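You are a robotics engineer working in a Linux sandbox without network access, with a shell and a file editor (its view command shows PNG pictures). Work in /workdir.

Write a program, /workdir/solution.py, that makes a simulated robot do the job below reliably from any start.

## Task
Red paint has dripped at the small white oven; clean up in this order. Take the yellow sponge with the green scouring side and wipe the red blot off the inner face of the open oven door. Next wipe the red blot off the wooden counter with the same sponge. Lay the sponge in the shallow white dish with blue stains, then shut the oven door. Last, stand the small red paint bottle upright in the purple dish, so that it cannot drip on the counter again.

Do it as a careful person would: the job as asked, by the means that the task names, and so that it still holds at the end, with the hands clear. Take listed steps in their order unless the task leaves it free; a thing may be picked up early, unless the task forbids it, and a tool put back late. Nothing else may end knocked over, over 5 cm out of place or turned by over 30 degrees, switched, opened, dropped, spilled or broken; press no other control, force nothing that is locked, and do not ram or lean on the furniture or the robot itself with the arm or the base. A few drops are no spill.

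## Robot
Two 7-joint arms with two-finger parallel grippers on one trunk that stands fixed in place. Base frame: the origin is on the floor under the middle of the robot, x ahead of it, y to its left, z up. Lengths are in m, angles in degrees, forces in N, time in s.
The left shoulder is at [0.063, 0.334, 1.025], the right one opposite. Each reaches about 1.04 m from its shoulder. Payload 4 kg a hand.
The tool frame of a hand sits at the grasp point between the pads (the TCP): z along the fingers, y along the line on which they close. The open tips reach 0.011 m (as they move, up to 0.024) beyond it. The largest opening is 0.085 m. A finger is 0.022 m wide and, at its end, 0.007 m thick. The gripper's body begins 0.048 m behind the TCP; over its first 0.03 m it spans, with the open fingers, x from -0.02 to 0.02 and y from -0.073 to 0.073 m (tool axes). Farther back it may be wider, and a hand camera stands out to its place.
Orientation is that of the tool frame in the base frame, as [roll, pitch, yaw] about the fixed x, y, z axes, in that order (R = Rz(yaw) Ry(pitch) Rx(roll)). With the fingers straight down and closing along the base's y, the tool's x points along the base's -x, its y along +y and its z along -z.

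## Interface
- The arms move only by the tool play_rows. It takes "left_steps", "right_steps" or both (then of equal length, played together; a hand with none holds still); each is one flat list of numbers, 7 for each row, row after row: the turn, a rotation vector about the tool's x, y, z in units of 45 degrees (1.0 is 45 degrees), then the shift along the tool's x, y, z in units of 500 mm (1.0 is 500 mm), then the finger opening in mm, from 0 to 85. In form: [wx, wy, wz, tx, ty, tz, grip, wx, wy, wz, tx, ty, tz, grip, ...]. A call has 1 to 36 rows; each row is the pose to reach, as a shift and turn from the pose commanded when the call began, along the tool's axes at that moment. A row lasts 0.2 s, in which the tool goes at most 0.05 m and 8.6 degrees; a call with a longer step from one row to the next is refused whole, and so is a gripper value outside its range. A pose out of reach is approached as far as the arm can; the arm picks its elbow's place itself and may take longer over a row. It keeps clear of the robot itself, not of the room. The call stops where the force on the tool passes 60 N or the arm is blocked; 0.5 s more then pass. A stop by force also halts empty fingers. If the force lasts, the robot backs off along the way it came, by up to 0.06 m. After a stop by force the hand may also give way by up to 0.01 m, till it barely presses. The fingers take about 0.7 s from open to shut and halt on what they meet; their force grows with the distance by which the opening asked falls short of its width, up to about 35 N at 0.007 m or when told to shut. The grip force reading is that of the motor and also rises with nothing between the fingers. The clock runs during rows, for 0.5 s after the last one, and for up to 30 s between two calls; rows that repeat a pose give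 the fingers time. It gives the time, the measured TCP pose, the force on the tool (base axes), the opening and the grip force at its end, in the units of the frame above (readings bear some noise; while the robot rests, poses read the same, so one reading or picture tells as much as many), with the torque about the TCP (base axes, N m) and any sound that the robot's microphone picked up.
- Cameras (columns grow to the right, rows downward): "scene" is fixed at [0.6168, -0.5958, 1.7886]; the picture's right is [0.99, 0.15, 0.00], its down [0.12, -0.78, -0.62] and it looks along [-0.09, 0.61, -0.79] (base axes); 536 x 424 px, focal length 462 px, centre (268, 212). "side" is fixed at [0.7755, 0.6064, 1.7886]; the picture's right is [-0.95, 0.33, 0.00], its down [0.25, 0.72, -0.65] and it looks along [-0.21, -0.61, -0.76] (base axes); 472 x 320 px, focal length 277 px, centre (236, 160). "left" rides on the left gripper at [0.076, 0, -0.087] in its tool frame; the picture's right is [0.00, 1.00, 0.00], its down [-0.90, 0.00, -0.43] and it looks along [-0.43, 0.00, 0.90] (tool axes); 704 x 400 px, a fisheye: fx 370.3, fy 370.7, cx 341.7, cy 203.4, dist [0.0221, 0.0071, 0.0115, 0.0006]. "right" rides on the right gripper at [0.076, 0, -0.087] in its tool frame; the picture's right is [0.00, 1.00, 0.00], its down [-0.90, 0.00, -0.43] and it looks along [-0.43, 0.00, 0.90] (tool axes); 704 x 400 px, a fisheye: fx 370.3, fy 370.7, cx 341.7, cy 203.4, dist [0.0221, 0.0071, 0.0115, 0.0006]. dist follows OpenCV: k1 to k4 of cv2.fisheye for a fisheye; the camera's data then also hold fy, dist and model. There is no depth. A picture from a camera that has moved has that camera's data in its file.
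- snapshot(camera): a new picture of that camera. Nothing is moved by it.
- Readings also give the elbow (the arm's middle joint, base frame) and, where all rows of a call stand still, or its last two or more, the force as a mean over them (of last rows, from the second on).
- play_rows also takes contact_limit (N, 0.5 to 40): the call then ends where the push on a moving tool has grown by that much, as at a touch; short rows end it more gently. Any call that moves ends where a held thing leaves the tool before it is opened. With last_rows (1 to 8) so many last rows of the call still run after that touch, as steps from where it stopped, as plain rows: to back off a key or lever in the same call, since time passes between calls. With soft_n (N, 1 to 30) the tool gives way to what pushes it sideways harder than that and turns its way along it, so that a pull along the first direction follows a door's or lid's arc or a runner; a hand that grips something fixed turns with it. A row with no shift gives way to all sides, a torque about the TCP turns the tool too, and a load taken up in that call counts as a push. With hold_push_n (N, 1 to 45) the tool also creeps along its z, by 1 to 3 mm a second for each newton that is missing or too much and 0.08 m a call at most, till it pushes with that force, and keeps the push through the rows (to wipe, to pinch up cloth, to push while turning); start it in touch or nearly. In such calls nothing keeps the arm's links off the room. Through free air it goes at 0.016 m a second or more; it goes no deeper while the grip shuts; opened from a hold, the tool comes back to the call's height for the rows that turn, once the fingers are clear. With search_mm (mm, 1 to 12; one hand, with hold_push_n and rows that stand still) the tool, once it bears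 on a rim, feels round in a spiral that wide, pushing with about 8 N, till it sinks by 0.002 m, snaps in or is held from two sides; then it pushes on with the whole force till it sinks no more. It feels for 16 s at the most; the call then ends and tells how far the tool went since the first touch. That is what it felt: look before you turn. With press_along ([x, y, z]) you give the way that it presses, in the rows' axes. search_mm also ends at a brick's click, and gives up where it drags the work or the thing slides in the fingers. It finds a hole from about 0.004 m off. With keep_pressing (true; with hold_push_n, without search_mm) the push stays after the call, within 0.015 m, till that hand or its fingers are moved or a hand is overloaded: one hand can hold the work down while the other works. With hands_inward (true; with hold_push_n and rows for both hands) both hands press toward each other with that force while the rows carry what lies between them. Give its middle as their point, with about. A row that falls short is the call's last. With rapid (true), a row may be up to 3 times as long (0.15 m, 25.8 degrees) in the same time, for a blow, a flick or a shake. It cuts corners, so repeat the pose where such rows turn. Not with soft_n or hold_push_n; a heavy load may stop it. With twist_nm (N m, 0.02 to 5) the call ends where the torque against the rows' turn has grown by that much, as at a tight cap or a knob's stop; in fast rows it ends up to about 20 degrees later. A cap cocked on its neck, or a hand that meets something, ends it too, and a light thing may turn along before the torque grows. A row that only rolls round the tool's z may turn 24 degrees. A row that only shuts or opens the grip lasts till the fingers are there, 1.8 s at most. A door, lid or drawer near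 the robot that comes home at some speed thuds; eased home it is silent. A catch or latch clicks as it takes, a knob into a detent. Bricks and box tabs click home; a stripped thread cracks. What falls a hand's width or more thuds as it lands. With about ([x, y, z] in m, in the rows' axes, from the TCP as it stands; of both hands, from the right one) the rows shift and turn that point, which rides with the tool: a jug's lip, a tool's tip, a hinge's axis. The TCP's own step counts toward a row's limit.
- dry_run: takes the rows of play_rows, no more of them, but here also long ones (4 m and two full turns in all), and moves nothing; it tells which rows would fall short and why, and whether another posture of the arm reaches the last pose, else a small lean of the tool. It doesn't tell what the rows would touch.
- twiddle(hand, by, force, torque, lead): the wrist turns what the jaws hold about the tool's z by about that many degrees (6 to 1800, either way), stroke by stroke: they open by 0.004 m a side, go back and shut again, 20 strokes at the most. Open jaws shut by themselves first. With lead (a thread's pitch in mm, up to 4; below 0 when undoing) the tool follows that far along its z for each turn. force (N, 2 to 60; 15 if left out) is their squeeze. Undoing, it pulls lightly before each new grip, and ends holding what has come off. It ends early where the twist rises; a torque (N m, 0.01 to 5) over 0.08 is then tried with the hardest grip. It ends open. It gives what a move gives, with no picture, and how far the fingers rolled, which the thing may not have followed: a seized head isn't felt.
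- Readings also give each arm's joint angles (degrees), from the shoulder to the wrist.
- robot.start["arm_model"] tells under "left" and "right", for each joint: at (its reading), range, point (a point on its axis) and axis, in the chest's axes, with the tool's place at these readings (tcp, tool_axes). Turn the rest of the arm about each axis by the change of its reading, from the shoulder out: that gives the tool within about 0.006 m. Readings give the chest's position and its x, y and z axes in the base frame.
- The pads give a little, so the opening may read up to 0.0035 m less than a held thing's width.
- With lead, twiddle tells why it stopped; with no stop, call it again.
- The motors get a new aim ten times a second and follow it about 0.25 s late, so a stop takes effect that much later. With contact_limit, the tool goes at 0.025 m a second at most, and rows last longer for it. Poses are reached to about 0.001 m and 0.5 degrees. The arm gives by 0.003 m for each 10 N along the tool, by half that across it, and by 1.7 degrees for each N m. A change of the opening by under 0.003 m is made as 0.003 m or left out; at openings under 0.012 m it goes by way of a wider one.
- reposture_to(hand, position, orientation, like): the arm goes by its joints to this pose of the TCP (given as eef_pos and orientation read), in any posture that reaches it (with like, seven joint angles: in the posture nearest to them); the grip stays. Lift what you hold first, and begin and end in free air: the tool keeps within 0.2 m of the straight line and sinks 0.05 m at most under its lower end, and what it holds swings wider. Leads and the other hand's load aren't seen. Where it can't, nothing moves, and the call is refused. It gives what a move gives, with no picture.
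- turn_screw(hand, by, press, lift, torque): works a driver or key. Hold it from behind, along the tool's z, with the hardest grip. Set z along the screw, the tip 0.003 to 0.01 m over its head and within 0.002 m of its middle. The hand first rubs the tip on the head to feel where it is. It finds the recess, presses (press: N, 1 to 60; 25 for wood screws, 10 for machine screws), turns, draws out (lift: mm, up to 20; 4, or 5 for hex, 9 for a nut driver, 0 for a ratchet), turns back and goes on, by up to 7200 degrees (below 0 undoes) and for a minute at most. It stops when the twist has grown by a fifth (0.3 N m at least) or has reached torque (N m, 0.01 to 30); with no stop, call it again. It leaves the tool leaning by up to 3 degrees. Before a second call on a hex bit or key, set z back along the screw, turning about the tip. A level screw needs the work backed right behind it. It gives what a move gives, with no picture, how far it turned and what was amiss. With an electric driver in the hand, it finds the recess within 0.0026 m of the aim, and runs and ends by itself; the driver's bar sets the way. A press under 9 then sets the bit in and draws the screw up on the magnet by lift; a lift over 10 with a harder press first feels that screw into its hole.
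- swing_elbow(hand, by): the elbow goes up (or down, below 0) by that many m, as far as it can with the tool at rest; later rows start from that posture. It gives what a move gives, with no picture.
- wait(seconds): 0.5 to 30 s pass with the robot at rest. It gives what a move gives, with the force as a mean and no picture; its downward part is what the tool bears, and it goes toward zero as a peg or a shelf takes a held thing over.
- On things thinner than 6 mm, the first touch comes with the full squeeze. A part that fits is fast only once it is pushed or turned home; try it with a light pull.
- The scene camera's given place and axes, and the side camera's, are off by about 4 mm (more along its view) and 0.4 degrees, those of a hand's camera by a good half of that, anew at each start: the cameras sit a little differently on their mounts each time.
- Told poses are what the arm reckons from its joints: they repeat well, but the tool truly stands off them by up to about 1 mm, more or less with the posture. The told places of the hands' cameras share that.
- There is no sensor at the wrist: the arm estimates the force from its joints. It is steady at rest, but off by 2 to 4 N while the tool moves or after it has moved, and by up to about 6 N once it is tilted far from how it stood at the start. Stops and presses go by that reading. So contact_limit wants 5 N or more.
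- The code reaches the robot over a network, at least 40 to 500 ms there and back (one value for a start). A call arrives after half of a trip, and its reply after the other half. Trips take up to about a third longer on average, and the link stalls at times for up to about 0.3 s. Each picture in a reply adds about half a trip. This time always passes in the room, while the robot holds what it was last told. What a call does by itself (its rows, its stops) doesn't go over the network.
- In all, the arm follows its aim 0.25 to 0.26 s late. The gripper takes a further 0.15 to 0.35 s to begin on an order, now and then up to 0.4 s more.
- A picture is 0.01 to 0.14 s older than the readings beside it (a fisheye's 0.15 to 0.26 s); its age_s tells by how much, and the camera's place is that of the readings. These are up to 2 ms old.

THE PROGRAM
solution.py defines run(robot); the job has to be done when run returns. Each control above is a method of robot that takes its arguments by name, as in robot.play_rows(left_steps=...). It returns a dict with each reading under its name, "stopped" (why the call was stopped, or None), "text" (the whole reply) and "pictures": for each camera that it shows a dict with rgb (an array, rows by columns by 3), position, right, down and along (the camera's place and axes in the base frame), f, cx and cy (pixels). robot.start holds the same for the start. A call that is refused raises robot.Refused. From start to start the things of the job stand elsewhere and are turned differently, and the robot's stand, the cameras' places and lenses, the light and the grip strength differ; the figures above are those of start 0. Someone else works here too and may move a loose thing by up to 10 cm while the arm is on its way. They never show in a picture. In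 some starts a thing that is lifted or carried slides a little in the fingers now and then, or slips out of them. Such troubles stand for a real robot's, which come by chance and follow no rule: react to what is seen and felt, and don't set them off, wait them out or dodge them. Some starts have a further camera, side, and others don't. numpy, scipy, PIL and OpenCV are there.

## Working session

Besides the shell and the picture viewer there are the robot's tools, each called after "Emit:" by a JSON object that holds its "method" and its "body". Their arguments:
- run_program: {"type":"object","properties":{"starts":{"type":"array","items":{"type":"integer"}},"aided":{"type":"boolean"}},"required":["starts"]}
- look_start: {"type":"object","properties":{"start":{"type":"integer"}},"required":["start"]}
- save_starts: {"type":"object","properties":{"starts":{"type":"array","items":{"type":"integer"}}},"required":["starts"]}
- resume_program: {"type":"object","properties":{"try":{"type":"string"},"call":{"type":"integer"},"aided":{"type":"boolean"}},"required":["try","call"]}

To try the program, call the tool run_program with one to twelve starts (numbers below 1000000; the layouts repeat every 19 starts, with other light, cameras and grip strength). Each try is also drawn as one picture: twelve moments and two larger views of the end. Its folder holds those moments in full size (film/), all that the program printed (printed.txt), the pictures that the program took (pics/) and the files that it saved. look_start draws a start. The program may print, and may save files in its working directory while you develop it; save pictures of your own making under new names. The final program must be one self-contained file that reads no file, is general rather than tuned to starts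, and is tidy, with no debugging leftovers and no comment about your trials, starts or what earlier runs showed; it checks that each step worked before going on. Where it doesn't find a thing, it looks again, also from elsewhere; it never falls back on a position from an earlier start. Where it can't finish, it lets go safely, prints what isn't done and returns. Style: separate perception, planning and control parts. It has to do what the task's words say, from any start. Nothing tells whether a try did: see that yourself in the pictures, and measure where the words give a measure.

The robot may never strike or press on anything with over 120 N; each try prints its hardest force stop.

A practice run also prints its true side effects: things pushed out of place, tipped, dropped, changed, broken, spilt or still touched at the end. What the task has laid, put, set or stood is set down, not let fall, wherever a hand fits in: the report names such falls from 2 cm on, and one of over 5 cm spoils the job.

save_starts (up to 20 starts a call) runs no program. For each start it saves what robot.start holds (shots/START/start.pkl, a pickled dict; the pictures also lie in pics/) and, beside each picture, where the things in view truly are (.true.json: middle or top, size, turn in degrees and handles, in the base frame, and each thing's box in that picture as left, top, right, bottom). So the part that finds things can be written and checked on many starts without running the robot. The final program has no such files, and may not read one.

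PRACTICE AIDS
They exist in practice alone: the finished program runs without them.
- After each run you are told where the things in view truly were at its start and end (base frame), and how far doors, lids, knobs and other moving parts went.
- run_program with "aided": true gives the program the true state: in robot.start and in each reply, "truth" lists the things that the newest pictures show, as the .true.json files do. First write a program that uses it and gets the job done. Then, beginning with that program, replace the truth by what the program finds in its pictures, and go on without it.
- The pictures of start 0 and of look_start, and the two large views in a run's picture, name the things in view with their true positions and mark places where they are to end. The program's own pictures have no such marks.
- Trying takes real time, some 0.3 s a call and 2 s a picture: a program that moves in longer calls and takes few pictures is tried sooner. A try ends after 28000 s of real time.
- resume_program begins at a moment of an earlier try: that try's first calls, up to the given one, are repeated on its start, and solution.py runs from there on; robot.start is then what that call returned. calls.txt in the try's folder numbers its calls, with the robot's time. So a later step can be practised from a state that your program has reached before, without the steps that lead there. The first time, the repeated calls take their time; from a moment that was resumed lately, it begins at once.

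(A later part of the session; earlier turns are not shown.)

```bash
cd /workdir; cat src/p0.py src/p1.py
```

```text
"""Wipe the paint off the oven door and the counter, put the sponge away, shut the door, stow the bottle.

The right hand works with the sponge and shuts the door; the left hand moves the bottle.
The file has five parts: shapes, perception, planning, control, and the job that ties them together.
Lengths are in metres and angles in degrees, in the robot's base frame.
"""
import contextlib
import copy
import functools
import itertools
import math
from dataclasses import dataclass, replace

import cv2
import numpy as np
from scipy.spatial.transform import Rotation

# ======================================================================================
# Shapes: frames, and the sizes of the things and of the hand
# ======================================================================================

X, Y, Z = np.eye(3)
COUNTER_Z = 0.90
WORK_AREA = ((0.40, 1.00), (-0.70, 0.70))


def unit(v):
    return np.asarray(v, float) / np.linalg.norm(v)


def rot(axis, degrees):
    return Rotation.from_rotvec(unit(axis) * math.radians(degrees)).as_matrix()


def tool_axes(heading, lean):
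    """Fingers down, tipped forward by `lean` with the camera on top, pointing toward `heading`."""
    return rot(Z, heading) @ rot(Y, -lean) @ np.diag([1.0, -1.0, -1.0])


def bearing(v):
    return math.degrees(math.atan2(v[1], v[0]))


def wrap(degrees):
    return (degrees + 180) % 360 - 180


def flat_distance(a, b):
    return float(np.hypot(a[0] - b[0], a[1] - b[1]))


def best(options):
    """The option with the highest score, out of (score, option) pairs; None if there is none."""
    return max(options, key=lambda option: option[0], default=(0, None))[1]


class Pose:
    """A rigid frame. `a * b` chains two frames, `a(points)` maps local points outward."""

    def __init__(self, p, R=None):
        self.p = np.array(p, float)
        self.R = np.eye(3) if R is None else np.array(R, float)

    def __mul__(self, other):
        return Pose(self(other.p), self.R @ other.R)

    def __call__(self, points):
        return np.asarray(points, float) @ self.R.T + self.p

    def local(self, points):
        return (np.asarray(points, float) - self.p) @ self.R

    def inverse(self):
        return Pose(-self.R.T @ self.p, self.R.T)

    def shifted(self, offset):
        return Pose(self.p + offset, self.R)

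    def turn_to(self, goal):
        return math.degrees(Rotation.from_matrix(self.R.T @ goal.R).magnitude())

    def is_near(self, other, distance, turn):
        return np.linalg.norm(self.p - other.p) < distance and self.turn_to(other) < turn

    def steps_to(self, goal, step, turn):
        """Poses up to and including `goal`, at most `step` and `turn` apart."""
        spin = Rotation.from_matrix(self.R.T @ goal.R).as_rotvec()
        count = max(1, math.ceil(max(np.linalg.norm(goal.p - self.p) / step, self.turn_to(goal) / turn)))
        return [Pose(self.p + (goal.p - self.p) * share, self.R @ Rotation.from_rotvec(spin * share).as_matrix())
                for share in np.arange(1, count + 1) / count]


def ring(radius, z, count=20):
    angle = np.arange(count) * 2 * np.pi / count
    return np.stack([radius * np.cos(angle), radius * np.sin(angle), np.full(count, z)], 1)


def box_points(low, high, spacing=0.012):
    """Points on the faces of a box."""
    axes = [np.linspace(a, b, max(2, math.ceil((b - a) / spacing) + 1)) for a, b in zip(low, high)]
    grid = np.stack(np.meshgrid(*axes, indexing="ij"), -1).reshape(-1, 3)
    return grid[(np.isclose(grid, low) | np.isclose(grid, high)).any(1)]


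def box_distance(points, low, high):
    """Signed distance from points to a box."""
    excess = np.maximum(np.asarray(low) - points, points - np.asarray(high))
    return np.linalg.norm(np.maximum(excess, 0), axis=-1) + np.minimum(excess.max(-1), 0)


def column_distance(sideways, above):
    """Signed distance to an upright column, from the distances to its wall and to its top."""
    return np.hypot(np.maximum(sideways, 0), np.maximum(above, 0)) + np.minimum(np.maximum(sideways, above), 0)


@dataclass
class Sponge:
    """Its frame sits in the middle of the face it rests on: x along its length, z up."""
    FLAT = (0.090, 0.060, 0.032)
    ON_EDGE = (0.090, 0.032, 0.060)
    ON_END = (0.060, 0.032, 0.090)

    pose: Pose
    size: tuple = FLAT

    @property
    def bounds(self):
        length, width, height = self.size
        return (-length / 2, -width / 2, 0.0), (length / 2, width / 2, height)

    @property
    def middle(self):
        return self.pose(Z * self.size[2] / 2)

    def outline(self):
        return self.pose(box_points(*self.bounds, spacing=0.016))

    def distance(self, points):
        return box_distance(self.pose.local(points), *self.bounds)


@dataclass
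class Bottle:
    """Its frame sits in the middle of its foot, z toward the cap."""
    RADIUS = 0.0175
    HEIGHT = 0.098
    BODY = np.vstack([ring(0.0170, 0.001), ring(0.0170, 0.059)])
    SHOULDER = np.vstack([ring(0.0168, 0.068), ring(0.0110, 0.079)])
    CAP = np.vstack([ring(0.0120, 0.079), ring(0.0120, 0.098)])

    pose: Pose

    @property
    def upright(self):
        return self.pose.R[2, 2] > 0.9

    @property
    def middle(self):
        return self.pose(Z * self.HEIGHT / 2)

    def outline(self):
        return self.pose(np.vstack([self.BODY, ring(self.RADIUS, 0.03), self.SHOULDER, self.CAP]))

    def distance(self, points):
        local = self.pose.local(points)
        return column_distance(np.hypot(local[..., 0], local[..., 1]) - self.RADIUS,
                               np.abs(local[..., 2] - self.HEIGHT / 2) - self.HEIGHT / 2)


@dataclass
class Dish:
    RADIUS = 0.0645
    WHITE_HEIGHT = 0.020
    PURPLE_HEIGHT = 0.036
    FLOOR = 0.004

    centre: np.ndarray
    height: float

    @property
    def middle(self):
        return self.centre + Z * self.height / 2

    def outline(self):
        return self.centre + np.vstack([ring(self.RADIUS, self.height), ring(0.04, 0.0)])

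    def distance(self, points):
        local = points - self.centre
        radial = np.hypot(local[..., 0], local[..., 1])
        inside = self.FLOOR + (self.height - self.FLOOR) * np.clip((radial - 0.043) / 0.016, 0, 1)
        return column_distance(radial - self.RADIUS, local[..., 2] - inside)


@dataclass
class Door:
    """The oven's drop-down door. `hinge` has x into the oven and y along the hinge, to the left."""
    WIDTH = 0.354
    LENGTH = 0.234
    THICKNESS = 0.012
    HINGE_HEIGHT = 0.022
    OPEN = 82.7
    HANDLE = ((-0.228, -0.12, -0.052), (-0.212, 0.12, 0.0))
    OVEN = ((0.004, -0.28, -0.03), (0.33, 0.178, 0.25))

    hinge: Pose
    angle: float = OPEN

    def leaf(self, angle=None):
        """Frame in the leaf's middle plane: x from the free edge toward the hinge, z out of the inner face."""
        return self.hinge * Pose(np.zeros(3), rot(Y, 90 - (self.angle if angle is None else angle)))

    @property
    def face(self):
        return self.leaf() * Pose(Z * self.THICKNESS / 2)

    @property
    def bounds(self):
        return (-self.LENGTH, -self.WIDTH / 2, -self.THICKNESS / 2), (0.0, self.WIDTH / 2, self.THICKNESS / 2)

    def covers(self, points, inset=0.0):
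        local = self.face.local(points)
        return ((np.abs(local[..., 0] + self.LENGTH / 2) < self.LENGTH / 2 - inset)
                & (np.abs(local[..., 1]) < self.WIDTH / 2 - inset))

    def distance(self, points):
        """Distance to the leaf with its handle, or to the oven."""
        on_leaf = self.leaf().local(points)
        return np.min([box_distance(on_leaf, *self.bounds), box_distance(on_leaf, *self.HANDLE),
                       box_distance(self.hinge.local(points), *self.OVEN)], axis=0)


@dataclass
class Blot:
    """Paint on a surface; `pose` sits in its middle, z out of the surface."""
    pose: Pose
    radius: float

    @property
    def middle(self):
        return self.pose.p


class Clutter:
    """The other tall things, as columns over the marked cells of a grid on the work area."""
    HEIGHT = 0.115
    SPACING = 0.004

    def __init__(self, cells):
        self.sideways = (cv2.distanceTransform((~cells).astype(np.uint8), cv2.DIST_L2, 5) - 1) * self.SPACING

    def distance(self, points):
        cell = np.round((points[..., :2] - np.array(WORK_AREA)[:, 0]) / self.SPACING).astype(int)
        cell = np.clip(cell, 0, np.array(self.sideways.shape) - 1)
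        return column_distance(self.sideways[cell[..., 0], cell[..., 1]], points[..., 2] - COUNTER_Z - self.HEIGHT)


def tip_reach(opening):
    """How far the fingertips stand beyond the tool's origin."""
    return 0.024 - 0.013 * (opening / 0.085) ** 2


def finger_parts(opening):
    """Convex pieces of both fingers, each as points in the tool frame."""
    tip, inner = tip_reach(opening), opening / 2
    knuckle = 0.062 + 0.13 * opening
    sections = [(tip, inner, inner + 0.007, 0.011), (tip - 0.012, inner, inner + 0.014, 0.011),
                (tip - 0.037, inner, inner + 0.017, 0.012), (tip - 0.046, inner - 0.002, inner + 0.028, 0.018),
                (-0.060, 0.002, knuckle, 0.020), (-0.085, 0.0, 0.066, 0.028)]
    parts = []
    for side in (1, -1):
        corners = [np.array([[x * half, side * y, z] for x in (-1, 0, 1) for y in (near, (near + far) / 2, far)])
                   for z, near, far, half in sections]
        parts += [np.vstack([a + (b - a) * share for share in np.linspace(0, 1, 4)])
                  for a, b in zip(corners, corners[1:])]
    return parts


@functools.lru_cache
def hand_points(opening):
    """Points on the whole hand, with its camera and the wrist, in the tool frame."""
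    wrist = [ring(0.046, z, 12) for z in np.arange(-0.085, -0.32, -0.025)]
    camera = box_points((0.04, -0.025, -0.125), (0.10, 0.025, -0.075), spacing=0.025)
    return np.vstack(finger_parts(opening) + wrist + [camera])


# ======================================================================================
# Perception: find the things in calibrated pictures by fitting their shapes
# ======================================================================================

WOOD_TINT = np.float32([1.12, 1.0, 0.805])
NEUTRAL = np.ones(3, np.float32)


def ramp(value, low, high):
    return np.clip((value - low) / (high - low), 0, 1)


def wood_gains(colours):
    """The gains for red, green and blue that give these samples the tint of the counter's wood."""
    return WOOD_TINT / np.median(colours / (colours[:, 1:2] + 1e-4), 0) if len(colours) > 100 else NEUTRAL


def balance(raw, gains):
    """Apply the gains to a picture. A saturated channel is raised to the brightest one, so that white stays white."""
    rgb = np.minimum(raw * gains, 1)
    return rgb + ramp(raw, 0.94, 0.99) * (rgb.max(-1, keepdims=True) - rgb)


class Camera:
    """One of the robot's cameras. Its colour cast is judged by its first picture, in which the counter lies open."""

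    def __init__(self, robot, name):
        self.robot, self.name = robot, name
        picture = robot.start["pictures"][name]
        view, strip = View(picture), grid(level(COUNTER_Z), (0.56, 0.72), (-0.1, 0.5), 0.005)
        self.gains = wood_gains(view.sample(picture["rgb"], strip)[view.sees(strip)])

    def look(self):
        view = View(self.robot.snapshot(camera=self.name)["pictures"][self.name], self.gains)
        self.gains = view.gains
        return view


class View:
    """One picture with its camera model and colour maps. `hidden` marks what blocks the view."""

    def __init__(self, picture, gains=NEUTRAL):
        self.position = np.asarray(picture["position"], float)
        self.axes = np.array([picture["right"], picture["down"], picture["along"]], float)
        self.focal = np.array([picture["f"], picture.get("fy", picture["f"])], float)
        self.centre = np.array([picture["cx"], picture["cy"]], float)
        self.distortion = np.asarray(picture["dist"], float) if picture.get("model") == "fisheye" else None
        raw = cv2.GaussianBlur(np.asarray(picture["rgb"], np.float32) / 255, (0, 0), 0.7)
        self.gains = self._refined(gains, raw)
        self.rgb = balance(raw, self.gains)
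        self.shape = self.rgb.shape[:2]
        self.log = np.log(self.rgb + 0.03)
        hue, saturation, self.value = cv2.split(cv2.cvtColor(self.rgb, cv2.COLOR_RGB2HSV))

        def tint(middle, half_width, weak, strong, darkest):
            return (ramp(np.abs(wrap(hue - middle)), half_width + 3, half_width - 3)
                    * ramp(saturation, weak, strong) * ramp(self.value, darkest, darkest + 0.04))

        self.red = tint(-1.5, 14.5, 0.25, 0.45, 0.14)
        self.green = tint(125, 45, 0.17, 0.27, 0.05)
        self.yellow = tint(50, 11, 0.43, 0.57, 0.12)
        self.purple = tint(295, 35, 0.13, 0.23, 0.08)
        self.blue = tint(220, 22, 0.32, 0.45, 0.08)
        self.warmth = self.log[..., 0] - self.log[..., 2]
        self.pale = ramp(self.warmth, 0.27, 0.17) * ramp(saturation, 0.25, 0.15) * ramp(self.value, 0.25, 0.40)
        self.hidden = np.zeros(self.shape, bool)

    def _refined(self, gains, raw):
        """The gains that take away the colour cast, judged anew if much of the counter is in view."""
        samples = self.sample(raw, grid(level(COUNTER_Z), (0.56, 0.85), WORK_AREA[1], 0.005)) * gains
        hue, saturation, value = cv2.split(cv2.cvtColor(samples, cv2.COLOR_RGB2HSV))
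        wood = (np.abs(hue - 45) < 30) & (saturation > 0.05) & (saturation < 0.6) & (value > 0.3)
        return gains * wood_gains(samples[wood]) if wood.sum() > 4000 else gains

    def without(self, *bodies):
        """The same view with convex bodies, each given as points, marked as hidden."""
        view = copy.copy(self)
        for points in bodies:
            view.hidden = view.hidden | grow(self.silhouette(points), round(self.focal[0] / 55))
        return view

    def _bend(self, angle):
        return angle * np.polyval(np.r_[self.distortion[::-1], 1.0], angle ** 2)

    def project(self, points):
        local = (np.asarray(points, float) - self.position) @ self.axes.T
        if self.distortion is None:
            scale = 1 / np.maximum(local[..., 2], 1e-2)
        else:
            radial = np.maximum(np.hypot(local[..., 0], local[..., 1]), 1e-9)
            scale = self._bend(np.minimum(np.arctan2(radial, local[..., 2]), 1.5)) / radial
        return local[..., :2] * scale[..., None] * self.focal + self.centre

    def on_plane(self, pixels, plane):
        """Where the rays of these pixels meet the xy plane of a frame."""
        offset = (np.asarray(pixels, float) - self.centre) / self.focal
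        if self.distortion is not None:
            radial = np.maximum(np.linalg.norm(offset, axis=-1, keepdims=True), 1e-9)
            table = np.linspace(0, 1.5, 600)
            offset = offset * np.tan(np.interp(radial, self._bend(table), table)) / radial
        rays = np.concatenate([offset, np.ones(offset.shape[:-1] + (1,))], -1) @ self.axes
        normal = plane.R[:, 2]
        return self.position + rays * ((plane.p - self.position) @ normal / np.minimum(rays @ normal, -1e-3))[..., None]
< truncated lines 389-444 >
...dex] >= least]


def climb(score, start, steps, halvings=4):
    """Pattern search for the parameters with the highest score."""
    params, steps = np.array(start, float), np.array(steps, float)
    top = score(params)
    for _ in range(halvings + 1):
        for _ in range(12):
            before = top
            for index, sign in itertools.product(range(len(params)), (1, -1)):
                trial = params.copy()
                trial[index] += sign * steps[index]
                value = score(trial)
                if value > top:
                    params, top = trial, value
            if top == before:
                break
        steps /= 2
    return params, top


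def edge_contrast(view, points, outward, width):
    """For each row of edge points: how much brighter it is on their outer side (0 to 1), and the share in view."""
    bright = view.log[..., 0]
    outer, inner = points + outward * width, points - outward * width
    seen = view.sees(outer) & view.sees(inner)
    step = view.sample(bright, outer) - view.sample(bright, inner)
    return (np.tanh(np.maximum(step, 0) / 0.7) * seen).sum(-1) / np.maximum(seen.sum(-1), 1), seen.mean(-1)


def find_door(view):
    """The open door, from the edges of its dark frame. The front and left ones, where the hand works, fix its place."""
    along, across = np.linspace(-Door.LENGTH + 0.01, -0.03, 12), np.linspace(-0.16, 0.16, 16)
    edges = [(np.stack([across * 0 - Door.LENGTH, across, across * 0], 1), -X)]
    edges += [(np.stack([along, along * 0 + side * Door.WIDTH / 2, along * 0], 1), side * Y) for side in (1, -1)]

    def door_at(x, y, yaw):
        return Door(Pose((x, y, COUNTER_Z + Door.HINGE_HEIGHT), rot(Z, yaw)))

    def contrasts(door, width, shifts=np.zeros((1, 3))):
        face = door.face
        found = [edge_contrast(view, face(points) + shifts[:, None], face.R @ outward, width)
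                 for points, outward in edges]
        return np.array([contrast * ramp(share, 0.15, 0.4) for contrast, share in found])

    shifts = grid(level(0), (0.62, 1.02), (-0.6, 0.6), 0.008).reshape(-1, 3)
    rough = {yaw: contrasts(door_at(0, 0, yaw), 0.008, shifts).mean(0) for yaw in range(-20, 21, 4)}
    yaw = max(rough, key=lambda key: rough[key].max())
    params = (*shifts[rough[yaw].argmax()][:2], yaw)
    for width in (0.008, 0.004, 0.002):
        params, _ = climb(lambda v: contrasts(door_at(*v), width)[:2].mean(), params, (width, width, 1))
    door = door_at(*params)
    return door if min(contrasts(door, 0.004)[:2].min(), contrasts(door, 0.014).min()) > 0.4 else None


def oven_mask(view, door):
    return view.silhouette(door.hinge(box_points(*Door.OVEN, spacing=0.05)))


def leaf_mask(view, door):
    return view.silhouette(door.leaf()(box_points(*door.bounds, spacing=0.03)))


def sponge_fitter(view, cover):
    """A function that rates a guess of the sponge: 1 if it explains all that is green or yellow near it."""
    colour = np.maximum(view.green, view.yellow)
    evidence = np.where(view.hidden | cover, colour * (colour > 0.5), 2 * colour - 1)

    def overlap(sponge):
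        points = sponge.pose(box_points(*sponge.bounds, spacing=0.045) * (0.97, 0.97, 1))
        window = view.window(points)
        return float(crop(evidence, window)[view.silhouette(points, window)].sum())

    return overlap, colour


def find_sponge(view, door, dishes=()):
    """The sponge on the counter, on the door or in a dish; part of it may be under the door."""
    no_cover = np.zeros(view.shape, bool)
    under_door = sponge_fitter(view, leaf_mask(view, door))
    in_the_open = sponge_fitter(view, no_cover)
    colour = in_the_open[1] * ~oven_mask(view, door)
    places = grid(level(COUNTER_Z + 0.04), *WORK_AREA, 0.003)
    green = view.sample(view.green, places) > 0.5
    found = []
    for patch in patches(view.sample(colour, places) > 0.5, least=90, join=1)[:6]:
        if patch.sum() > 2000 or not (green[patch].mean() > 0.08 or patch.sum() > 350):
            continue
        seed = places[patch].mean(0)
        ground = level(COUNTER_Z + 0.007 * any(flat_distance(seed, dish.centre) < 0.04 for dish in dishes))
        supports = [(ground, under_door[0])] if not door.covers(seed, 0.03) else []
        if door.covers(seed, -0.01) and door.angle > 60:
            supports.append((door.face, in_the_open[0]))
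        fits = []
        for (plane, overlap), size in itertools.product(supports, (Sponge.FLAT, Sponge.ON_EDGE, Sponge.ON_END)):
            start = plane.local(view.on_plane(view.project(seed), plane * level(size[2] * 0.8)))

            def sponge_at(v, plane=plane, size=size):
                return Sponge(plane * Pose((v[0], v[1], 0), rot(Z, v[2])), size)

            def score(v, overlap=overlap, sponge_at=sponge_at):
                return overlap(sponge_at(v))

            rough = max((climb(score, (start[0], start[1], yaw), (0.01, 0.01, 8), 1) for yaw in range(0, 180, 45)),
                        key=lambda fit: fit[1])
            params, top = climb(score, rough[0], (0.003, 0.003, 3), 3)
            fits.append((top * (1.0 if size == Sponge.FLAT else 0.96), sponge_at(params)))
        if fits:
            top, sponge = max(fits, key=lambda fit: fit[0])
            mask = view.silhouette(sponge.outline())
            quality = top / max((colour * grow(mask, 12)).sum(), 0.35 * mask.sum(), 1)
            if quality > 0.6:
                found.append((quality + 0.5 * min(green[patch].mean(), 0.4), sponge))
    return best(found)


def bottle_colours(view, bottle):
    """How well the pixels of a guess of the bottle match: a red body with a white label, red shoulder, white cap."""
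    body, shoulder, cap = (bottle.pose(part) for part in (Bottle.BODY, Bottle.SHOULDER, Bottle.CAP))
    window = view.window(np.vstack([body, cap]))
    seen, red, pale = (crop(image, window) for image in (~view.hidden, view.red, view.pale))
    on_body, on_shoulder, on_cap = (view.silhouette(part, window) & seen for part in (body, shoulder, cap))
    if bottle.pose.local(view.position)[2] > 0.07:
        on_shoulder &= ~on_cap
        on_body &= ~(on_cap | on_shoulder)
    else:
        on_shoulder &= ~on_body
        on_cap &= ~(on_body | on_shoulder)
    return np.maximum(red, 0.4 * pale)[on_body], red[on_shoulder], (pale - red)[on_cap]


def bottle_overlap(view, bottle):
    """How many pixels speak for a guess of the bottle, less those that speak against it."""
    body, shoulder, cap = bottle_colours(view, bottle)
    return float((1.4 * body - 0.4).sum() + (2.5 * shoulder - 1.0).sum() + (1.5 * cap - 0.6).sum())


def bottle_shows(view, bottle):
    """Whether the bottle's red shoulder shows where it is expected, even with its cap in the shade."""
    shoulder = bottle_colours(view, bottle)[1]
    return shoulder.size > 20 and shoulder.mean() > 0.45


def fallen_bottle(x, y, yaw, dish):
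    """The bottle on its side with its waist at (x, y). In a dish, its upper part leans on the wall."""
    for rise in range(0, 61, 3):
        axes = rot(Z, yaw) @ rot(Y, 90 - rise)
        foot_z = COUNTER_Z + Dish.FLOOR * bool(dish) + Bottle.RADIUS * math.cos(math.radians(rise))
        bottle = Bottle(Pose((x - 0.038 * axes[0, 2], y - 0.038 * axes[1, 2], foot_z), axes))
        if not dish or dish.distance(bottle.pose(np.vstack([Bottle.SHOULDER, Bottle.CAP]))).min() > -0.002:
            break
    return bottle


def find_bottle(view, door, dishes=()):
    """The red bottle, upright or fallen."""
    places = grid(level(COUNTER_Z + 0.04), *WORK_AREA, 0.002)
    red = view.sample(view.red * ~(oven_mask(view, door) | leaf_mask(view, door) | view.hidden), places) > 0.6
    found = []
    for patch in patches(red, least=25, join=6)[:5]:
        seed = places[patch].mean(0)
        dish = next((dish for dish in dishes if flat_distance(seed, dish.centre) < 0.05), None)

        def upright(v, dish=dish):
            return Bottle(Pose((v[0], v[1], COUNTER_Z + Dish.FLOOR * bool(dish))))

        def fallen(v, dish=dish):
            return fallen_bottle(*v, dish)

        def spot(z, seed=seed):
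            return view.on_plane(view.project(seed), level(COUNTER_Z + z))[:2]

        guesses = [(upright, spot(z), (0.006, 0.006)) for z in (0.02, 0.045, 0.07)]
        guesses += [(fallen, (*(spot(0.02) + rot(Z, yaw)[:2, 0] * along), yaw), (0.006, 0.006, 12))
                    for yaw in range(0, 360, 60) for along in (-0.033, 0, 0.022)]
        rough = [(*climb(lambda v: bottle_overlap(view, model(v)), start, steps, 1), model, steps)
                 for model, start, steps in guesses]
        params, _, model, steps = max(rough, key=lambda fit: fit[1])
        params, _ = climb(lambda v: bottle_overlap(view, model(v)), params, np.array(steps) / 3, 3)
        body, shoulder, cap = bottle_colours(view, model(params))
        if bottle_shows(view, model(params)) and cap.size > 20 and cap.mean() > 0.45:
            found.append((np.concatenate([body, shoulder, cap]).mean() + shoulder.mean(), model(params)))
    return best(found)


def rim_response(view, places, spacing, least_in_view):
    """For each place: how much of a circle of a dish's radius round it follows edges in the picture."""
    image = view.sample(view.log, places)
    seen = ~grow(~view.sees(places), 2)
    dx, dy = (cv2.Sobel(image, cv2.CV_32F, *order, ksize=3, scale=1 / 8) for order in ((0, 1), (1, 0)))
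    cos2, sin2 = (dx * dx - dy * dy).sum(-1), (2 * dx * dy).sum(-1)
    weight = seen / (np.hypot(cos2, sin2) + 0.03 ** 2)
    reach = int(Dish.RADIUS / spacing) + 4
    kx, ky = np.mgrid[-reach:reach + 1, -reach:reach + 1] * spacing
    band = np.exp(-0.5 * ((np.hypot(kx, ky) - Dish.RADIUS) / 0.0015) ** 2)
    band, angle = band / band.sum(), np.arctan2(ky, kx)

    def convolve(values, kernel):
        return cv2.filter2D(values.astype(np.float32), -1, kernel.astype(np.float32), borderType=cv2.BORDER_CONSTANT)

    response = convolve(cos2 * weight, band * np.cos(2 * angle)) + convolve(sin2 * weight, band * np.sin(2 * angle))
    return response / np.maximum(convolve(seen, band), least_in_view)


def find_dish(view, height):
    """The white or the purple dish, by its rim and its colour. Most of it has to be in view."""
    spacing = 0.0015
    places = grid(level(COUNTER_Z + height - 0.001), *WORK_AREA, spacing)
    seen = view.sees(places).astype(np.float32)

    def share_inside(values):
        return cv2.blur(view.sample(values, places) * seen, (50, 50)) / (cv2.blur(seen, (50, 50)) + 0.01)

    if height == Dish.PURPLE_HEIGHT:
        colour = ramp(share_inside(view.purple), 0.15, 0.4)
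    else:
        stains = (cv2.blur(view.warmth, (31, 31)) - view.warmth > 0.05) & (view.warmth < 0.05) & (view.value > 0.2)
        colour = ramp(share_inside(stains), 0.005, 0.04) * ramp(share_inside(view.purple + view.blue), 0.5, 0.3)
    score = colour * rim_response(view, places, spacing, 0.8)
    peak = np.unravel_index(score.argmax(), score.shape)
    return Dish(np.r_[places[peak][:2], COUNTER_Z], height) if score[peak] > 0.5 else None


def still_there(view, dish):
    """Whether a dish's rim shows where it was found before; a third of it in view is enough."""
    spacing = 0.0015
    places = grid(Pose(dish.centre + Z * (dish.height - 0.001)), (-0.09, 0.09), (-0.09, 0.09), spacing)
    close = np.linalg.norm(places[..., :2] - dish.centre[:2], axis=-1) < 0.009
    return rim_response(view, places, spacing, 0.33)[close].max() > 0.35


def find_blot(view, surface, allowed):
    """The patch of a surface that holds the most red; `allowed` tells which points belong to the surface.

    Paint has a deep red core, which reflections in the door's glass lack.
    """
    spacing = 0.001
    corners = surface.local(np.array([[x, y, surface.p[2]] for x in WORK_AREA[0] for y in WORK_AREA[1]]))
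    places = grid(surface, *zip(corners.min(0)[:2], corners.max(0)[:2]), spacing)
    red = view.sample(view.red * ~view.hidden, places) * allowed(places)
    depth = view.sample(view.log[..., 0] - view.log[..., 1], places)
    found = []
    for patch in patches(red > 0.3, least=200, join=4):
        middle, radius = cv2.minEnclosingCircle(np.argwhere(patch).astype(np.float32))
        if radius * spacing < 0.045 and np.percentile(depth[patch], 90) > 0.75:
            blot = Blot(Pose(places[round(middle[0]), round(middle[1])], surface.R), radius * spacing)
            found.append((np.sum(depth[patch] ** 2), blot))
    return best(found)


def red_marks(view, places):
    """For a fine grid on a surface: which cells are red and stand out from their surroundings, and which show."""
    def redness(colours):
        red, green, blue = np.moveaxis(colours, -1, 0)
        return np.minimum(red - green, red - 2 * green + blue)

    rgb = view.sample(view.rgb, places)
    usual = cv2.medianBlur(np.round(rgb * 255).astype(np.uint8), 41) / np.float32(255)
    seen = ~grow(~view.sees(places), 6)
    return (redness(rgb) > 0.015) & (redness(rgb - usual) > 0.04) & seen, seen


def find_clutter(view, door):
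    """The tall things beside the oven that have no part in the job: dark grey lids, and the feet of blue housings."""
    def beside_oven(places):
        below = door.hinge.local(view.on_plane(view.project(places), level(COUNTER_Z)))
        return view.sees(places) & (below[..., 0] > -Door.LENGTH - 0.05) & (below[..., 1] > Door.WIDTH / 2 + 0.08)

    tops, feet = (grid(level(COUNTER_Z + z), *WORK_AREA, Clutter.SPACING) for z in (0.10, 0.01))
    brightness = view.sample(view.value, tops)
    dark = brightness < 0.55 * np.percentile(brightness[view.sees(tops)], 70)
    grey = view.sample(np.ptp(view.rgb, axis=-1) / (view.value + 0.02), tops) < 0.22
    lids = cv2.morphologyEx((dark & grey & beside_oven(tops)).astype(np.uint8), cv2.MORPH_CLOSE, disc(2))
    cells = cv2.morphologyEx(lids, cv2.MORPH_OPEN, disc(4)) > 0
    for housing in patches((view.sample(view.blue, feet) > 0.4) & beside_oven(feet), least=150, join=2):
        cells |= fill_hull(np.argwhere(housing)[:, ::-1], (0, 0, *cells.shape[::-1]))
    return Clutter(cells)


def refit_held(view, hand, thing):
    """A thing in the fingers, moved to where it shows if it has clearly slid along the pads or swung about them."""
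    if isinstance(thing, Sponge):
        waist = thing.pose(box_points((-0.028, -0.04, 0.0), (0.028, 0.04, thing.size[2])))
        overlap = sponge_fitter(view, view.silhouette(waist))[0]
    else:
        def overlap(bottle):
            return bottle_overlap(view, bottle)
    area = (view.silhouette(thing.outline()) & ~view.hidden).sum()

    def moved(v):
        return replace(thing, pose=hand * Pose((v[0], 0, v[1]), rot(Y, v[2])) * hand.inverse() * thing.pose)

    params, top = climb(lambda v: overlap(moved(v)) / area, (0, 0, 0), (0.004, 0.004, 4), 2)
    return moved(params) if top > max(0.2, overlap(thing) / area + 0.15) else thing
```

```bash
cd /workdir; cat src/p2.py src/p3.py
```

```text
# ======================================================================================
# Planning: choose hand poses that the arm reaches and that keep clear of everything else
# ======================================================================================

SHOULDERS = {"left": np.array([0.063, 0.334, 1.025]), "right": np.array([0.063, -0.334, 1.025])}
UPPER_ARM, FOREARM, WRIST_TO_TOOL = 0.4208, 0.3143, 0.3095
LOOKOUTS = {"left": Pose((0.54, 0.34, 1.23), tool_axes(0, 32)), "right": Pose((0.54, -0.18, 1.23), tool_axes(0, 32))}
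WIDE, SHUT = 0.085, 0.0
SPONGE_OPEN, SPONGE_HOLD = 0.076, 0.040
BOTTLE_OPEN, BOTTLE_HOLD = 0.060, 0.026
SPONGE_TILT = 10
HOVER = 0.05


@dataclass
class Room:
    """What is known of the things on the counter. A thing that is in a hand is not listed."""
    door: Door = None
    clutter: Clutter = None
    white: Dish = None
    purple: Dish = None
    sponge: Sponge = None
    bottle: Bottle = None

    @property
    def dishes(self):
        return [dish for dish in (self.white, self.purple) if dish]

    def without(self, *names):
        return replace(self, **dict.fromkeys(names))

    def clearance(self, poses, body):
        """Least distance from the things to a body, given as points in the tool frame, at any of these poses."""
        points = np.vstack([pose(body) for pose in poses])
        return min((thing.distance(points).min() for thing in vars(self).values() if thing), default=1.0)

    def over_counter(self, point):
        """Whether a point lies safely behind the counter's edge, up to which the open door reaches."""
        return self.door.hinge.local(point)[0] > -Door.LENGTH


@dataclass
class Grasp:
    """`hand` grips `thing`; `slide` then brings it out from under the door."""
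    hand: Pose
    thing: object
    slide: np.ndarray
    clearance: float


def within_reach(side, *poses):
    """Whether the arm gets to the poses with its elbow up, and its wrist within its bend and roll."""
    for pose in poses:
        line = pose(-Z * WRIST_TO_TOOL) - SHOULDERS[side]
        span = np.linalg.norm(line)
        if not 0.30 < span < 0.715:
            return False
        along = (UPPER_ARM ** 2 - FOREARM ** 2 + span ** 2) / (2 * span)
        elbow = line * along / span + unit(Z - line * line[2] / span ** 2) * math.sqrt(UPPER_ARM ** 2 - along ** 2)
        bend = math.degrees(math.acos(np.clip(unit(line - elbow) @ pose.R[:, 2], -1, 1)))
        roll = wrap(bearing(pose.R[:, 1]) + 90 - bearing(line))
        if bend > 108 or abs(roll) > 140:
            return False
    return True


def body_points(opening, load=None):
    """The hand with what it holds."""
    return np.vstack([hand_points(opening), load.outline()]) if load else hand_points(opening)


def plan_route(room, start, goal, body):
    """Waypoints up, across and down, no higher than is needed."""
    for floor in min(start.p[2], goal.p[2]) + np.arange(0, 0.35, 0.01):
        first, second = (pose.shifted(Z * max(floor - pose.p[2], 0)) for pose in (start, goal))
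        across = [first] + first.steps_to(second, 0.012, 5)
        if min(pose(body)[:, 2].min() for pose in across) > COUNTER_Z + 0.015 and room.clearance(across, body) > 0.015:
            break
    return [first, second, goal]


def plan_vantage(room, side, body, point, height, back, heading=0):
    """A pose from which the hand's camera sees a point ahead of the fingers."""
    for rise, extra in itertools.product((0, 0.03, 0.06, 0.1, 0.15), (0, 0.03, 0.06, 0.1)):
        place = np.array([point[0], point[1], COUNTER_Z + height + rise]) - rot(Z, heading) @ X * (back + extra)
        pose = Pose(place, tool_axes(heading, 30 + 100 * extra))
        if within_reach(side, pose) and room.clearance([pose], body) > 0.02:
            return pose
    return LOOKOUTS[side]


def leans_to_reach(side, dish, leans):
    """Those leans of the hand with which it gets to a dish; a far dish takes a flat hand."""
    above = dish.centre + Z * (dish.height + 0.09)
    return [lean for lean in leans
            if within_reach(side, Pose(above, tool_axes(bearing(above - SHOULDERS[side]), lean)))]


def plan_sponge_grasp(room, sponge, hand_now=LOOKOUTS["right"]):
    """A grip across the sponge's middle with room for the open fingers; None if there is none."""
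    room, options = room.without("sponge"), []
    leftward = room.door.hinge.R[:, 1]
    outline = sponge.outline()
    sheltered = outline[room.door.covers(outline, -0.006) & (room.door.face.local(outline)[:, 2] < -0.005)]
    beside_door = Door.WIDTH / 2 + 0.008
    slide = leftward * (beside_door - room.door.hinge.local(sheltered)[:, 1].min(initial=beside_door))
    if slide.any() and room.without("door").clearance([Pose(slide * share) for share in (0.5, 1)], outline) < 0.003:
        return None
    opening = sponge.size[1] + 0.016
    leans = [lean - SPONGE_TILT for lean in leans_to_reach("right", room.white, np.arange(20, 51, 10) + SPONGE_TILT)]
    for flip, lean in itertools.product((0, 180), leans):
        frame, axes = sponge.pose * Pose(np.zeros(3), rot(Z, flip)), tool_axes(0, lean)
        hand = frame * Pose(Z * 0.018 - axes[:, 2] * tip_reach(SPONGE_HOLD), axes)
        poses = [hand.shifted(Z * rise) for rise in np.arange(0, HOVER + 0.011, 0.015)] + [hand.shifted(slide)]
        if within_reach("right", *poses):
            clearance = room.clearance(poses, hand_points(opening))
            score = min(clearance, 0.01) - 2e-4 * abs(lean - 30) - 5e-5 * hand_now.turn_to(hand)
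            options.append((score, Grasp(hand, replace(sponge, pose=frame), slide, clearance)))
    grasp = best(options)
    return grasp if grasp and grasp.clearance > 0.004 else None


def ways_out(room, sponge, blots):
    """Straight slides after which the sponge can be gripped, clear of the paint and of the counter's edge."""
    outline = sponge.outline()
    top_face = outline[outline[:, 2] > outline[:, 2].max() - 0.02]
    for heading in range(0, 360, 15):
        way = rot(Z, heading) @ X
        for length in np.arange(0.01, 0.121, 0.01):
            moved = replace(sponge, pose=sponge.pose.shifted(way * length))
            on_paint = any(moved.distance(blot.middle) < blot.radius + 0.006 for blot in blots)
            toward_edge = way[0] < -0.01 and not room.over_counter(moved.middle)
            if on_paint or toward_edge or room.clearance([Pose(way * length)], top_face) < 0.002:
                break
            grasp = not room.door.covers(moved.middle, -0.02) and plan_sponge_grasp(room, moved)
            if grasp and grasp.clearance > 0.011:
                yield way, length + 0.006
                break


def plan_drag(room, sponge, blots):
    """Shut fingers press on a sponge that cannot be gripped and draw it into the open: (hand pose, shift).

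    Pressed less than about its height behind its leading edge, the sponge rolls instead of sliding.
    """
    room, options = room.without("sponge"), []
    half = np.array(sponge.size[:2]) / 2
    spots = list(itertools.product(*(np.linspace(0.012 - extent, extent - 0.012, 9) for extent in half)))
    for way, length in ways_out(room, sponge, blots):
        course = (way @ sponge.pose.R)[:2]
        for spot, side_lean in itertools.product(spots, (25, 40, 0)):
            lead = ((half - np.sign(course) * spot) / (np.abs(course) + 1e-6)).min()
            score = min(lead, 0.043) - 0.1 * length - 0.15 * np.linalg.norm(spot) - 2e-5 * abs(side_lean - 25)
            options.append((score, spot, side_lean, way * (length if lead > 0.036 else min(length, 0.022))))

    @functools.cache
    def press(spot, side_lean):
        axes = rot(X, -side_lean) @ tool_axes(0, 12)
        hand = Pose(sponge.pose((*spot, sponge.size[2] - 0.007)) - axes[:, 2] * tip_reach(SHUT), axes)
        return hand if is_free([hand.shifted(Z * rise) for rise in np.arange(0, HOVER + 0.001, 0.01)]) else None

    def is_free(poses):
        return within_reach("right", *poses) and room.clearance(poses, hand_points(SHUT)) > 0.007

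    for _, spot, side_lean, shift in sorted(options, key=lambda option: -option[0]):
        hand = press(spot, side_lean)
        if hand and is_free([hand.shifted(shift * share) for share in (0.25, 0.5, 0.75, 1)]):
            return hand, shift
    return None


def plan_strokes(room, spot, sponge, lead):
    """Hand poses that rub the held sponge to and fro over a spot, in three lanes, its middle about `lead` ahead of it.

    The strokes end where they begin, since the sponge drags along what it does not soak up.
    None if there is no room for them.
    """
    options, loose_things = [], room.without("door")
    for heading, swing, lane, ahead in itertools.product(range(-90, 91, 15), (0.055, 0.035, 0.018), (0.016, 0.006),
                                                         {lead, lead / 2, 0, -0.015}):
        frame = spot * Pose(np.zeros(3), rot(Z, heading))
        offsets = [(0, 0)] + [(x * lane, y * swing) for x in (0, -1, 1) for y in (1, -1, 1, -1)] + [(0, 0)]
        poses = [frame * Pose((x + ahead, y, 0)) * sponge.pose.inverse() for x, y in offsets]
        extremes = [poses[index] for index in (5, 6, 9, 10)] + [poses[0].shifted(Z * HOVER)]
        if within_reach("right", *extremes):
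            clearance = min(room.clearance(extremes, hand_points(SPONGE_HOLD)),
                            loose_things.clearance(extremes, sponge.outline()) + 0.004)
            score = min(clearance, 0.012) + 0.05 * (swing + lane - abs(ahead - lead)) - 1e-5 * abs(heading)
            if clearance > 0.002:
                options.append((score, poses))
    return best(options)


def plan_inspections(room, spot, sponge):
    """Hand poses that hold the sponge to a side of a spot, so that the camera sees the spot past it."""
    body = body_points(SPONGE_HOLD, sponge)
    for aside, heading in ((-0.125, 0), (-0.19, 0), (0.125, 0), (-0.125, 30), (0.125, 30)):
        for rise in np.arange(0.09, 0.24, 0.015):
            pose = spot * Pose(np.zeros(3), rot(Z, heading)) * Pose((0, aside, rise), tool_axes(0, 24))
            if within_reach("right", pose) and room.clearance([pose], body) > 0.018:
                yield pose
                break


def room_to_let_go(room, side, hand, opening):
    """The clearance with which the hand gets down to a pose and opens there; 0 if it does not get there."""
    poses, body = [hand, hand.shifted(Z * HOVER)], hand_points(opening)
    body = body[body[:, 2] < -0.02]
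    if not within_reach(side, *poses) or hand(body)[:, 2].min() < COUNTER_Z + 0.008:
        return 0.0
    return max(room.clearance(poses, body), 0.0)


def plan_setting(room, side, hand_now, load, place, opening):
    """The hand pose that sets a held thing upright on a place; None if there is none.

    For a far place the sponge may go down with its rear edge first.
    """
    options = []
    own_heading = bearing(load.pose.inverse().R[:, 1]) + 90
    tilts = (0, SPONGE_TILT / 2, SPONGE_TILT, SPONGE_TILT + 5) if isinstance(load, Sponge) else (0,)
    for heading, tilt in itertools.product(range(-120, 121, 10), tilts):
        hand = Pose(place, rot(Z, heading) @ rot(Y, -tilt) @ rot(Z, -own_heading)) * load.pose.inverse()
        hand = hand.shifted(Z * (place[2] - hand(load.outline())[:, 2].min()))
        clearance = room_to_let_go(room, side, hand, opening)
        if clearance:
            options.append((min(clearance, 0.02) - 1e-4 * hand_now.turn_to(hand) - 8e-4 * tilt, hand))
    return best(options)


def plan_aside(room, side, hand_now, load, opening):
    """The hand pose that sets a held thing on a bare place of the counter, upright if the grip allows it.

    Otherwise it is laid down with its top toward the robot, where the next grip can turn it upright.
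    """
    places = grid(room.door.hinge * level(-Door.HINGE_HEIGHT), (-0.20, -0.08), (0.25, 0.70), 0.025).reshape(-1, 3)
    places = sorted(places, key=lambda place: 0.1 * flat_distance(place, hand_now.p)
                    - min(room.clearance([Pose(place)], [Z * 0.02]), 0.09))[:12]
    for place in places:
        hand = plan_setting(room, side, hand_now, load, place, opening)
        if hand:
            return hand
    options = []
    for (rank, place), turn in itertools.product(enumerate(places), range(-150, 151, 15)):
        turned = Pose(np.zeros(3), rot(Z, turn) @ hand_now.R)
        hand = turned.shifted(place - (*turned(load.middle)[:2], turned(load.outline())[:, 2].min()))
        if room_to_let_go(room, side, hand, opening) > 0.01 and within_reach(side, *hand_now.steps_to(hand, 1, 30)):
            options.append((-(hand * load.pose).R[0, 2] - 0.02 * rank, hand))
    return best(options)


def door_push(door, angle):
    """The pose in which the shut fingertips bear on the outside of the door's left corner at an angle of the door."""
    axes = door.hinge.R @ tool_axes(-20, 45)
    corner = door.leaf(angle)((-Door.LENGTH + 0.016, Door.WIDTH / 2 - 0.02, -Door.THICKNESS / 2))
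    return Pose(corner - axes @ (0.011, 0, tip_reach(SHUT)), axes)


def plan_bottle_grasp(room, bottle):
    """A grip across the bottle's body; None if there is no room for one.

    A lying bottle is best taken with the hand slanting over its cap, since that grip can turn it upright.
    """
    room, options = room.without("bottle"), []
    if bottle.upright:
        station, depth = 0.06, 0.010
        grips = [(heading, lean, 1e-4 * abs(heading + 10) + 3e-4 * abs(lean - 30))
                 for heading in range(-80, 81, 10) for lean in leans_to_reach("left", room.purple, range(10, 61, 10))]
    else:
        station, depth, cap = 0.045, 0.014, bearing(bottle.pose.R[:, 2])
        grips = [(cap + 180, 45, 0.0), (cap, -25, 0.002), (cap, 0, 0.014), (cap + 180, 0, 0.014), (cap, 25, 0.016)]
    for heading, lean, cost in grips:
        axes = tool_axes(heading, lean)
        hand = Pose(bottle.pose(Z * station) - axes[:, 2] * depth, axes)
        poses = [hand * Pose(-Z * back) for back in (0, 0.025, 0.05, 0.075)]
        if within_reach("left", *poses):
            clearance = room.clearance(poses, hand_points(BOTTLE_OPEN))
            if clearance > 0.001:
                options.append((min(clearance, 0.02) - cost, Grasp(hand, bottle, np.zeros(3), clearance)))
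    return best(options)


# ======================================================================================
# Control: drive one arm through poses and read what it feels
# ======================================================================================


class Unfinished(Exception):
    """A step of the job cannot be done."""


class Mishap(Exception):
    """Something unforeseen broke off a motion; the step has to look again and start over."""


class Arm:
    """One arm with its gripper and camera. `load` is what it holds, with its pose in the tool frame."""
    ROWS_PER_CALL = 36
    TURN_PER_ROW = 7.5

    def __init__(self, robot, side):
        self.robot, self.side = robot, side
        self.camera = Camera(robot, side)
        self.opening = WIDE
        self.load = None
        self._read(robot.start)

    def _read(self, reply):
        axes = Rotation.from_euler("xyz", reply[f"{self.side}_orientation"], degrees=True).as_matrix()
        self.pose = Pose(reply[f"{self.side}_eef_pos"], axes)
        self.gap = reply[f"{self.side}_finger_gap"]
        self.squeeze = reply[f"{self.side}_gripper_force"]
        self.stopped = reply.get("stopped")
        self.clicked = "click" in reply.get("text", "").partition("heard:")[2]

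    def _play(self, goals, step, rest=0, **options):
        """Go through the goals in rows of at most `step`, then stand still for `rest` rows."""
        poses = [pose for start, goal in zip([self.pose, *goals], goals)
                 for pose in start.steps_to(goal, step, self.TURN_PER_ROW)]
        poses += poses[-1:] * rest
        rows = []
        for pose in poses[:self.ROWS_PER_CALL]:
            change = self.pose.inverse() * pose
            rows += [*Rotation.from_matrix(change.R).as_rotvec(degrees=True) / 45, *change.p / 0.5, self.opening * 1000]
        self._read(self.robot.play_rows(**{f"{self.side}_steps": [float(value) for value in rows]}, **options))
        if self.load and not self.feels_load():
            self.load, self.opening = None, self.opening + 0.03
            raise Mishap("what the hand held has slipped out")
        if not self.stopped and len(poses) > self.ROWS_PER_CALL:
            self._play(poses[self.ROWS_PER_CALL:], step, **options)

    def feels_load(self):
        return self.squeeze > 1.5

    @property
    def body(self):
        return body_points(max(self.opening, self.gap if not self.load else 0), self.load)

    @property
    def held(self):
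        """The load in the base frame."""
        return replace(self.load, pose=self.pose * self.load.pose)

    def unfold(self, pose):
        """Go to a pose by the joints, into the posture with the elbow up and the wrist in the middle of its roll."""
        swing = bearing(pose.p - SHOULDERS[self.side])
        self._read(self.robot.reposture_to(
            hand=self.side, position=pose.p.tolist(), like=[swing, 15, 0, 70, 0, 65, -swing],
            orientation=Rotation.from_matrix(pose.R).as_euler("xyz", degrees=True).tolist()))

    def move(self, *goals, step=0.035):
        """Move through free air and make sure that the hand arrives."""
        self._play(goals, step, rest=1)
        if not self.stopped and np.linalg.norm(self.pose.p - goals[-1].p) > 0.004:
            self._play(goals[-1:], step, rest=1)
        if self.stopped or np.linalg.norm(self.pose.p - goals[-1].p) > 0.012:
            raise Mishap(f"the {self.side} arm did not get where it should")

    def feel(self, goal, force):
        """Creep toward a pose; tells whether a touch of that force ended the motion."""
        self._play([goal], 0.004, contact_limit=force)
        return bool(self.stopped)

    def rub(self, goals, push, into):
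        """Go through the goals while pressing along a direction with a steady force."""
        self._play(goals, 0.012, hold_push_n=push, press_along=(self.pose.R.T @ into).tolist())
        if self.stopped:
            raise Mishap("the wiping was stopped")

    def set_fingers(self, opening):
        self.opening = opening
        self._play([self.pose], 0.01, rest=3)

    def take(self, thing, opening):
        """Close the fingers on a thing; tells whether they hold it."""
        self.set_fingers(opening)
        if self.feels_load():
            self.load = replace(thing, pose=self.pose.inverse() * thing.pose)
        return self.feels_load()

    def release(self, opening):
        self.load = None
        self.set_fingers(opening)

    def look(self):
        """A view from the hand's camera, with the fingers marked as hidden."""
        return self.camera.look().without(*(self.pose(part) for part in finger_parts(self.gap)))
```

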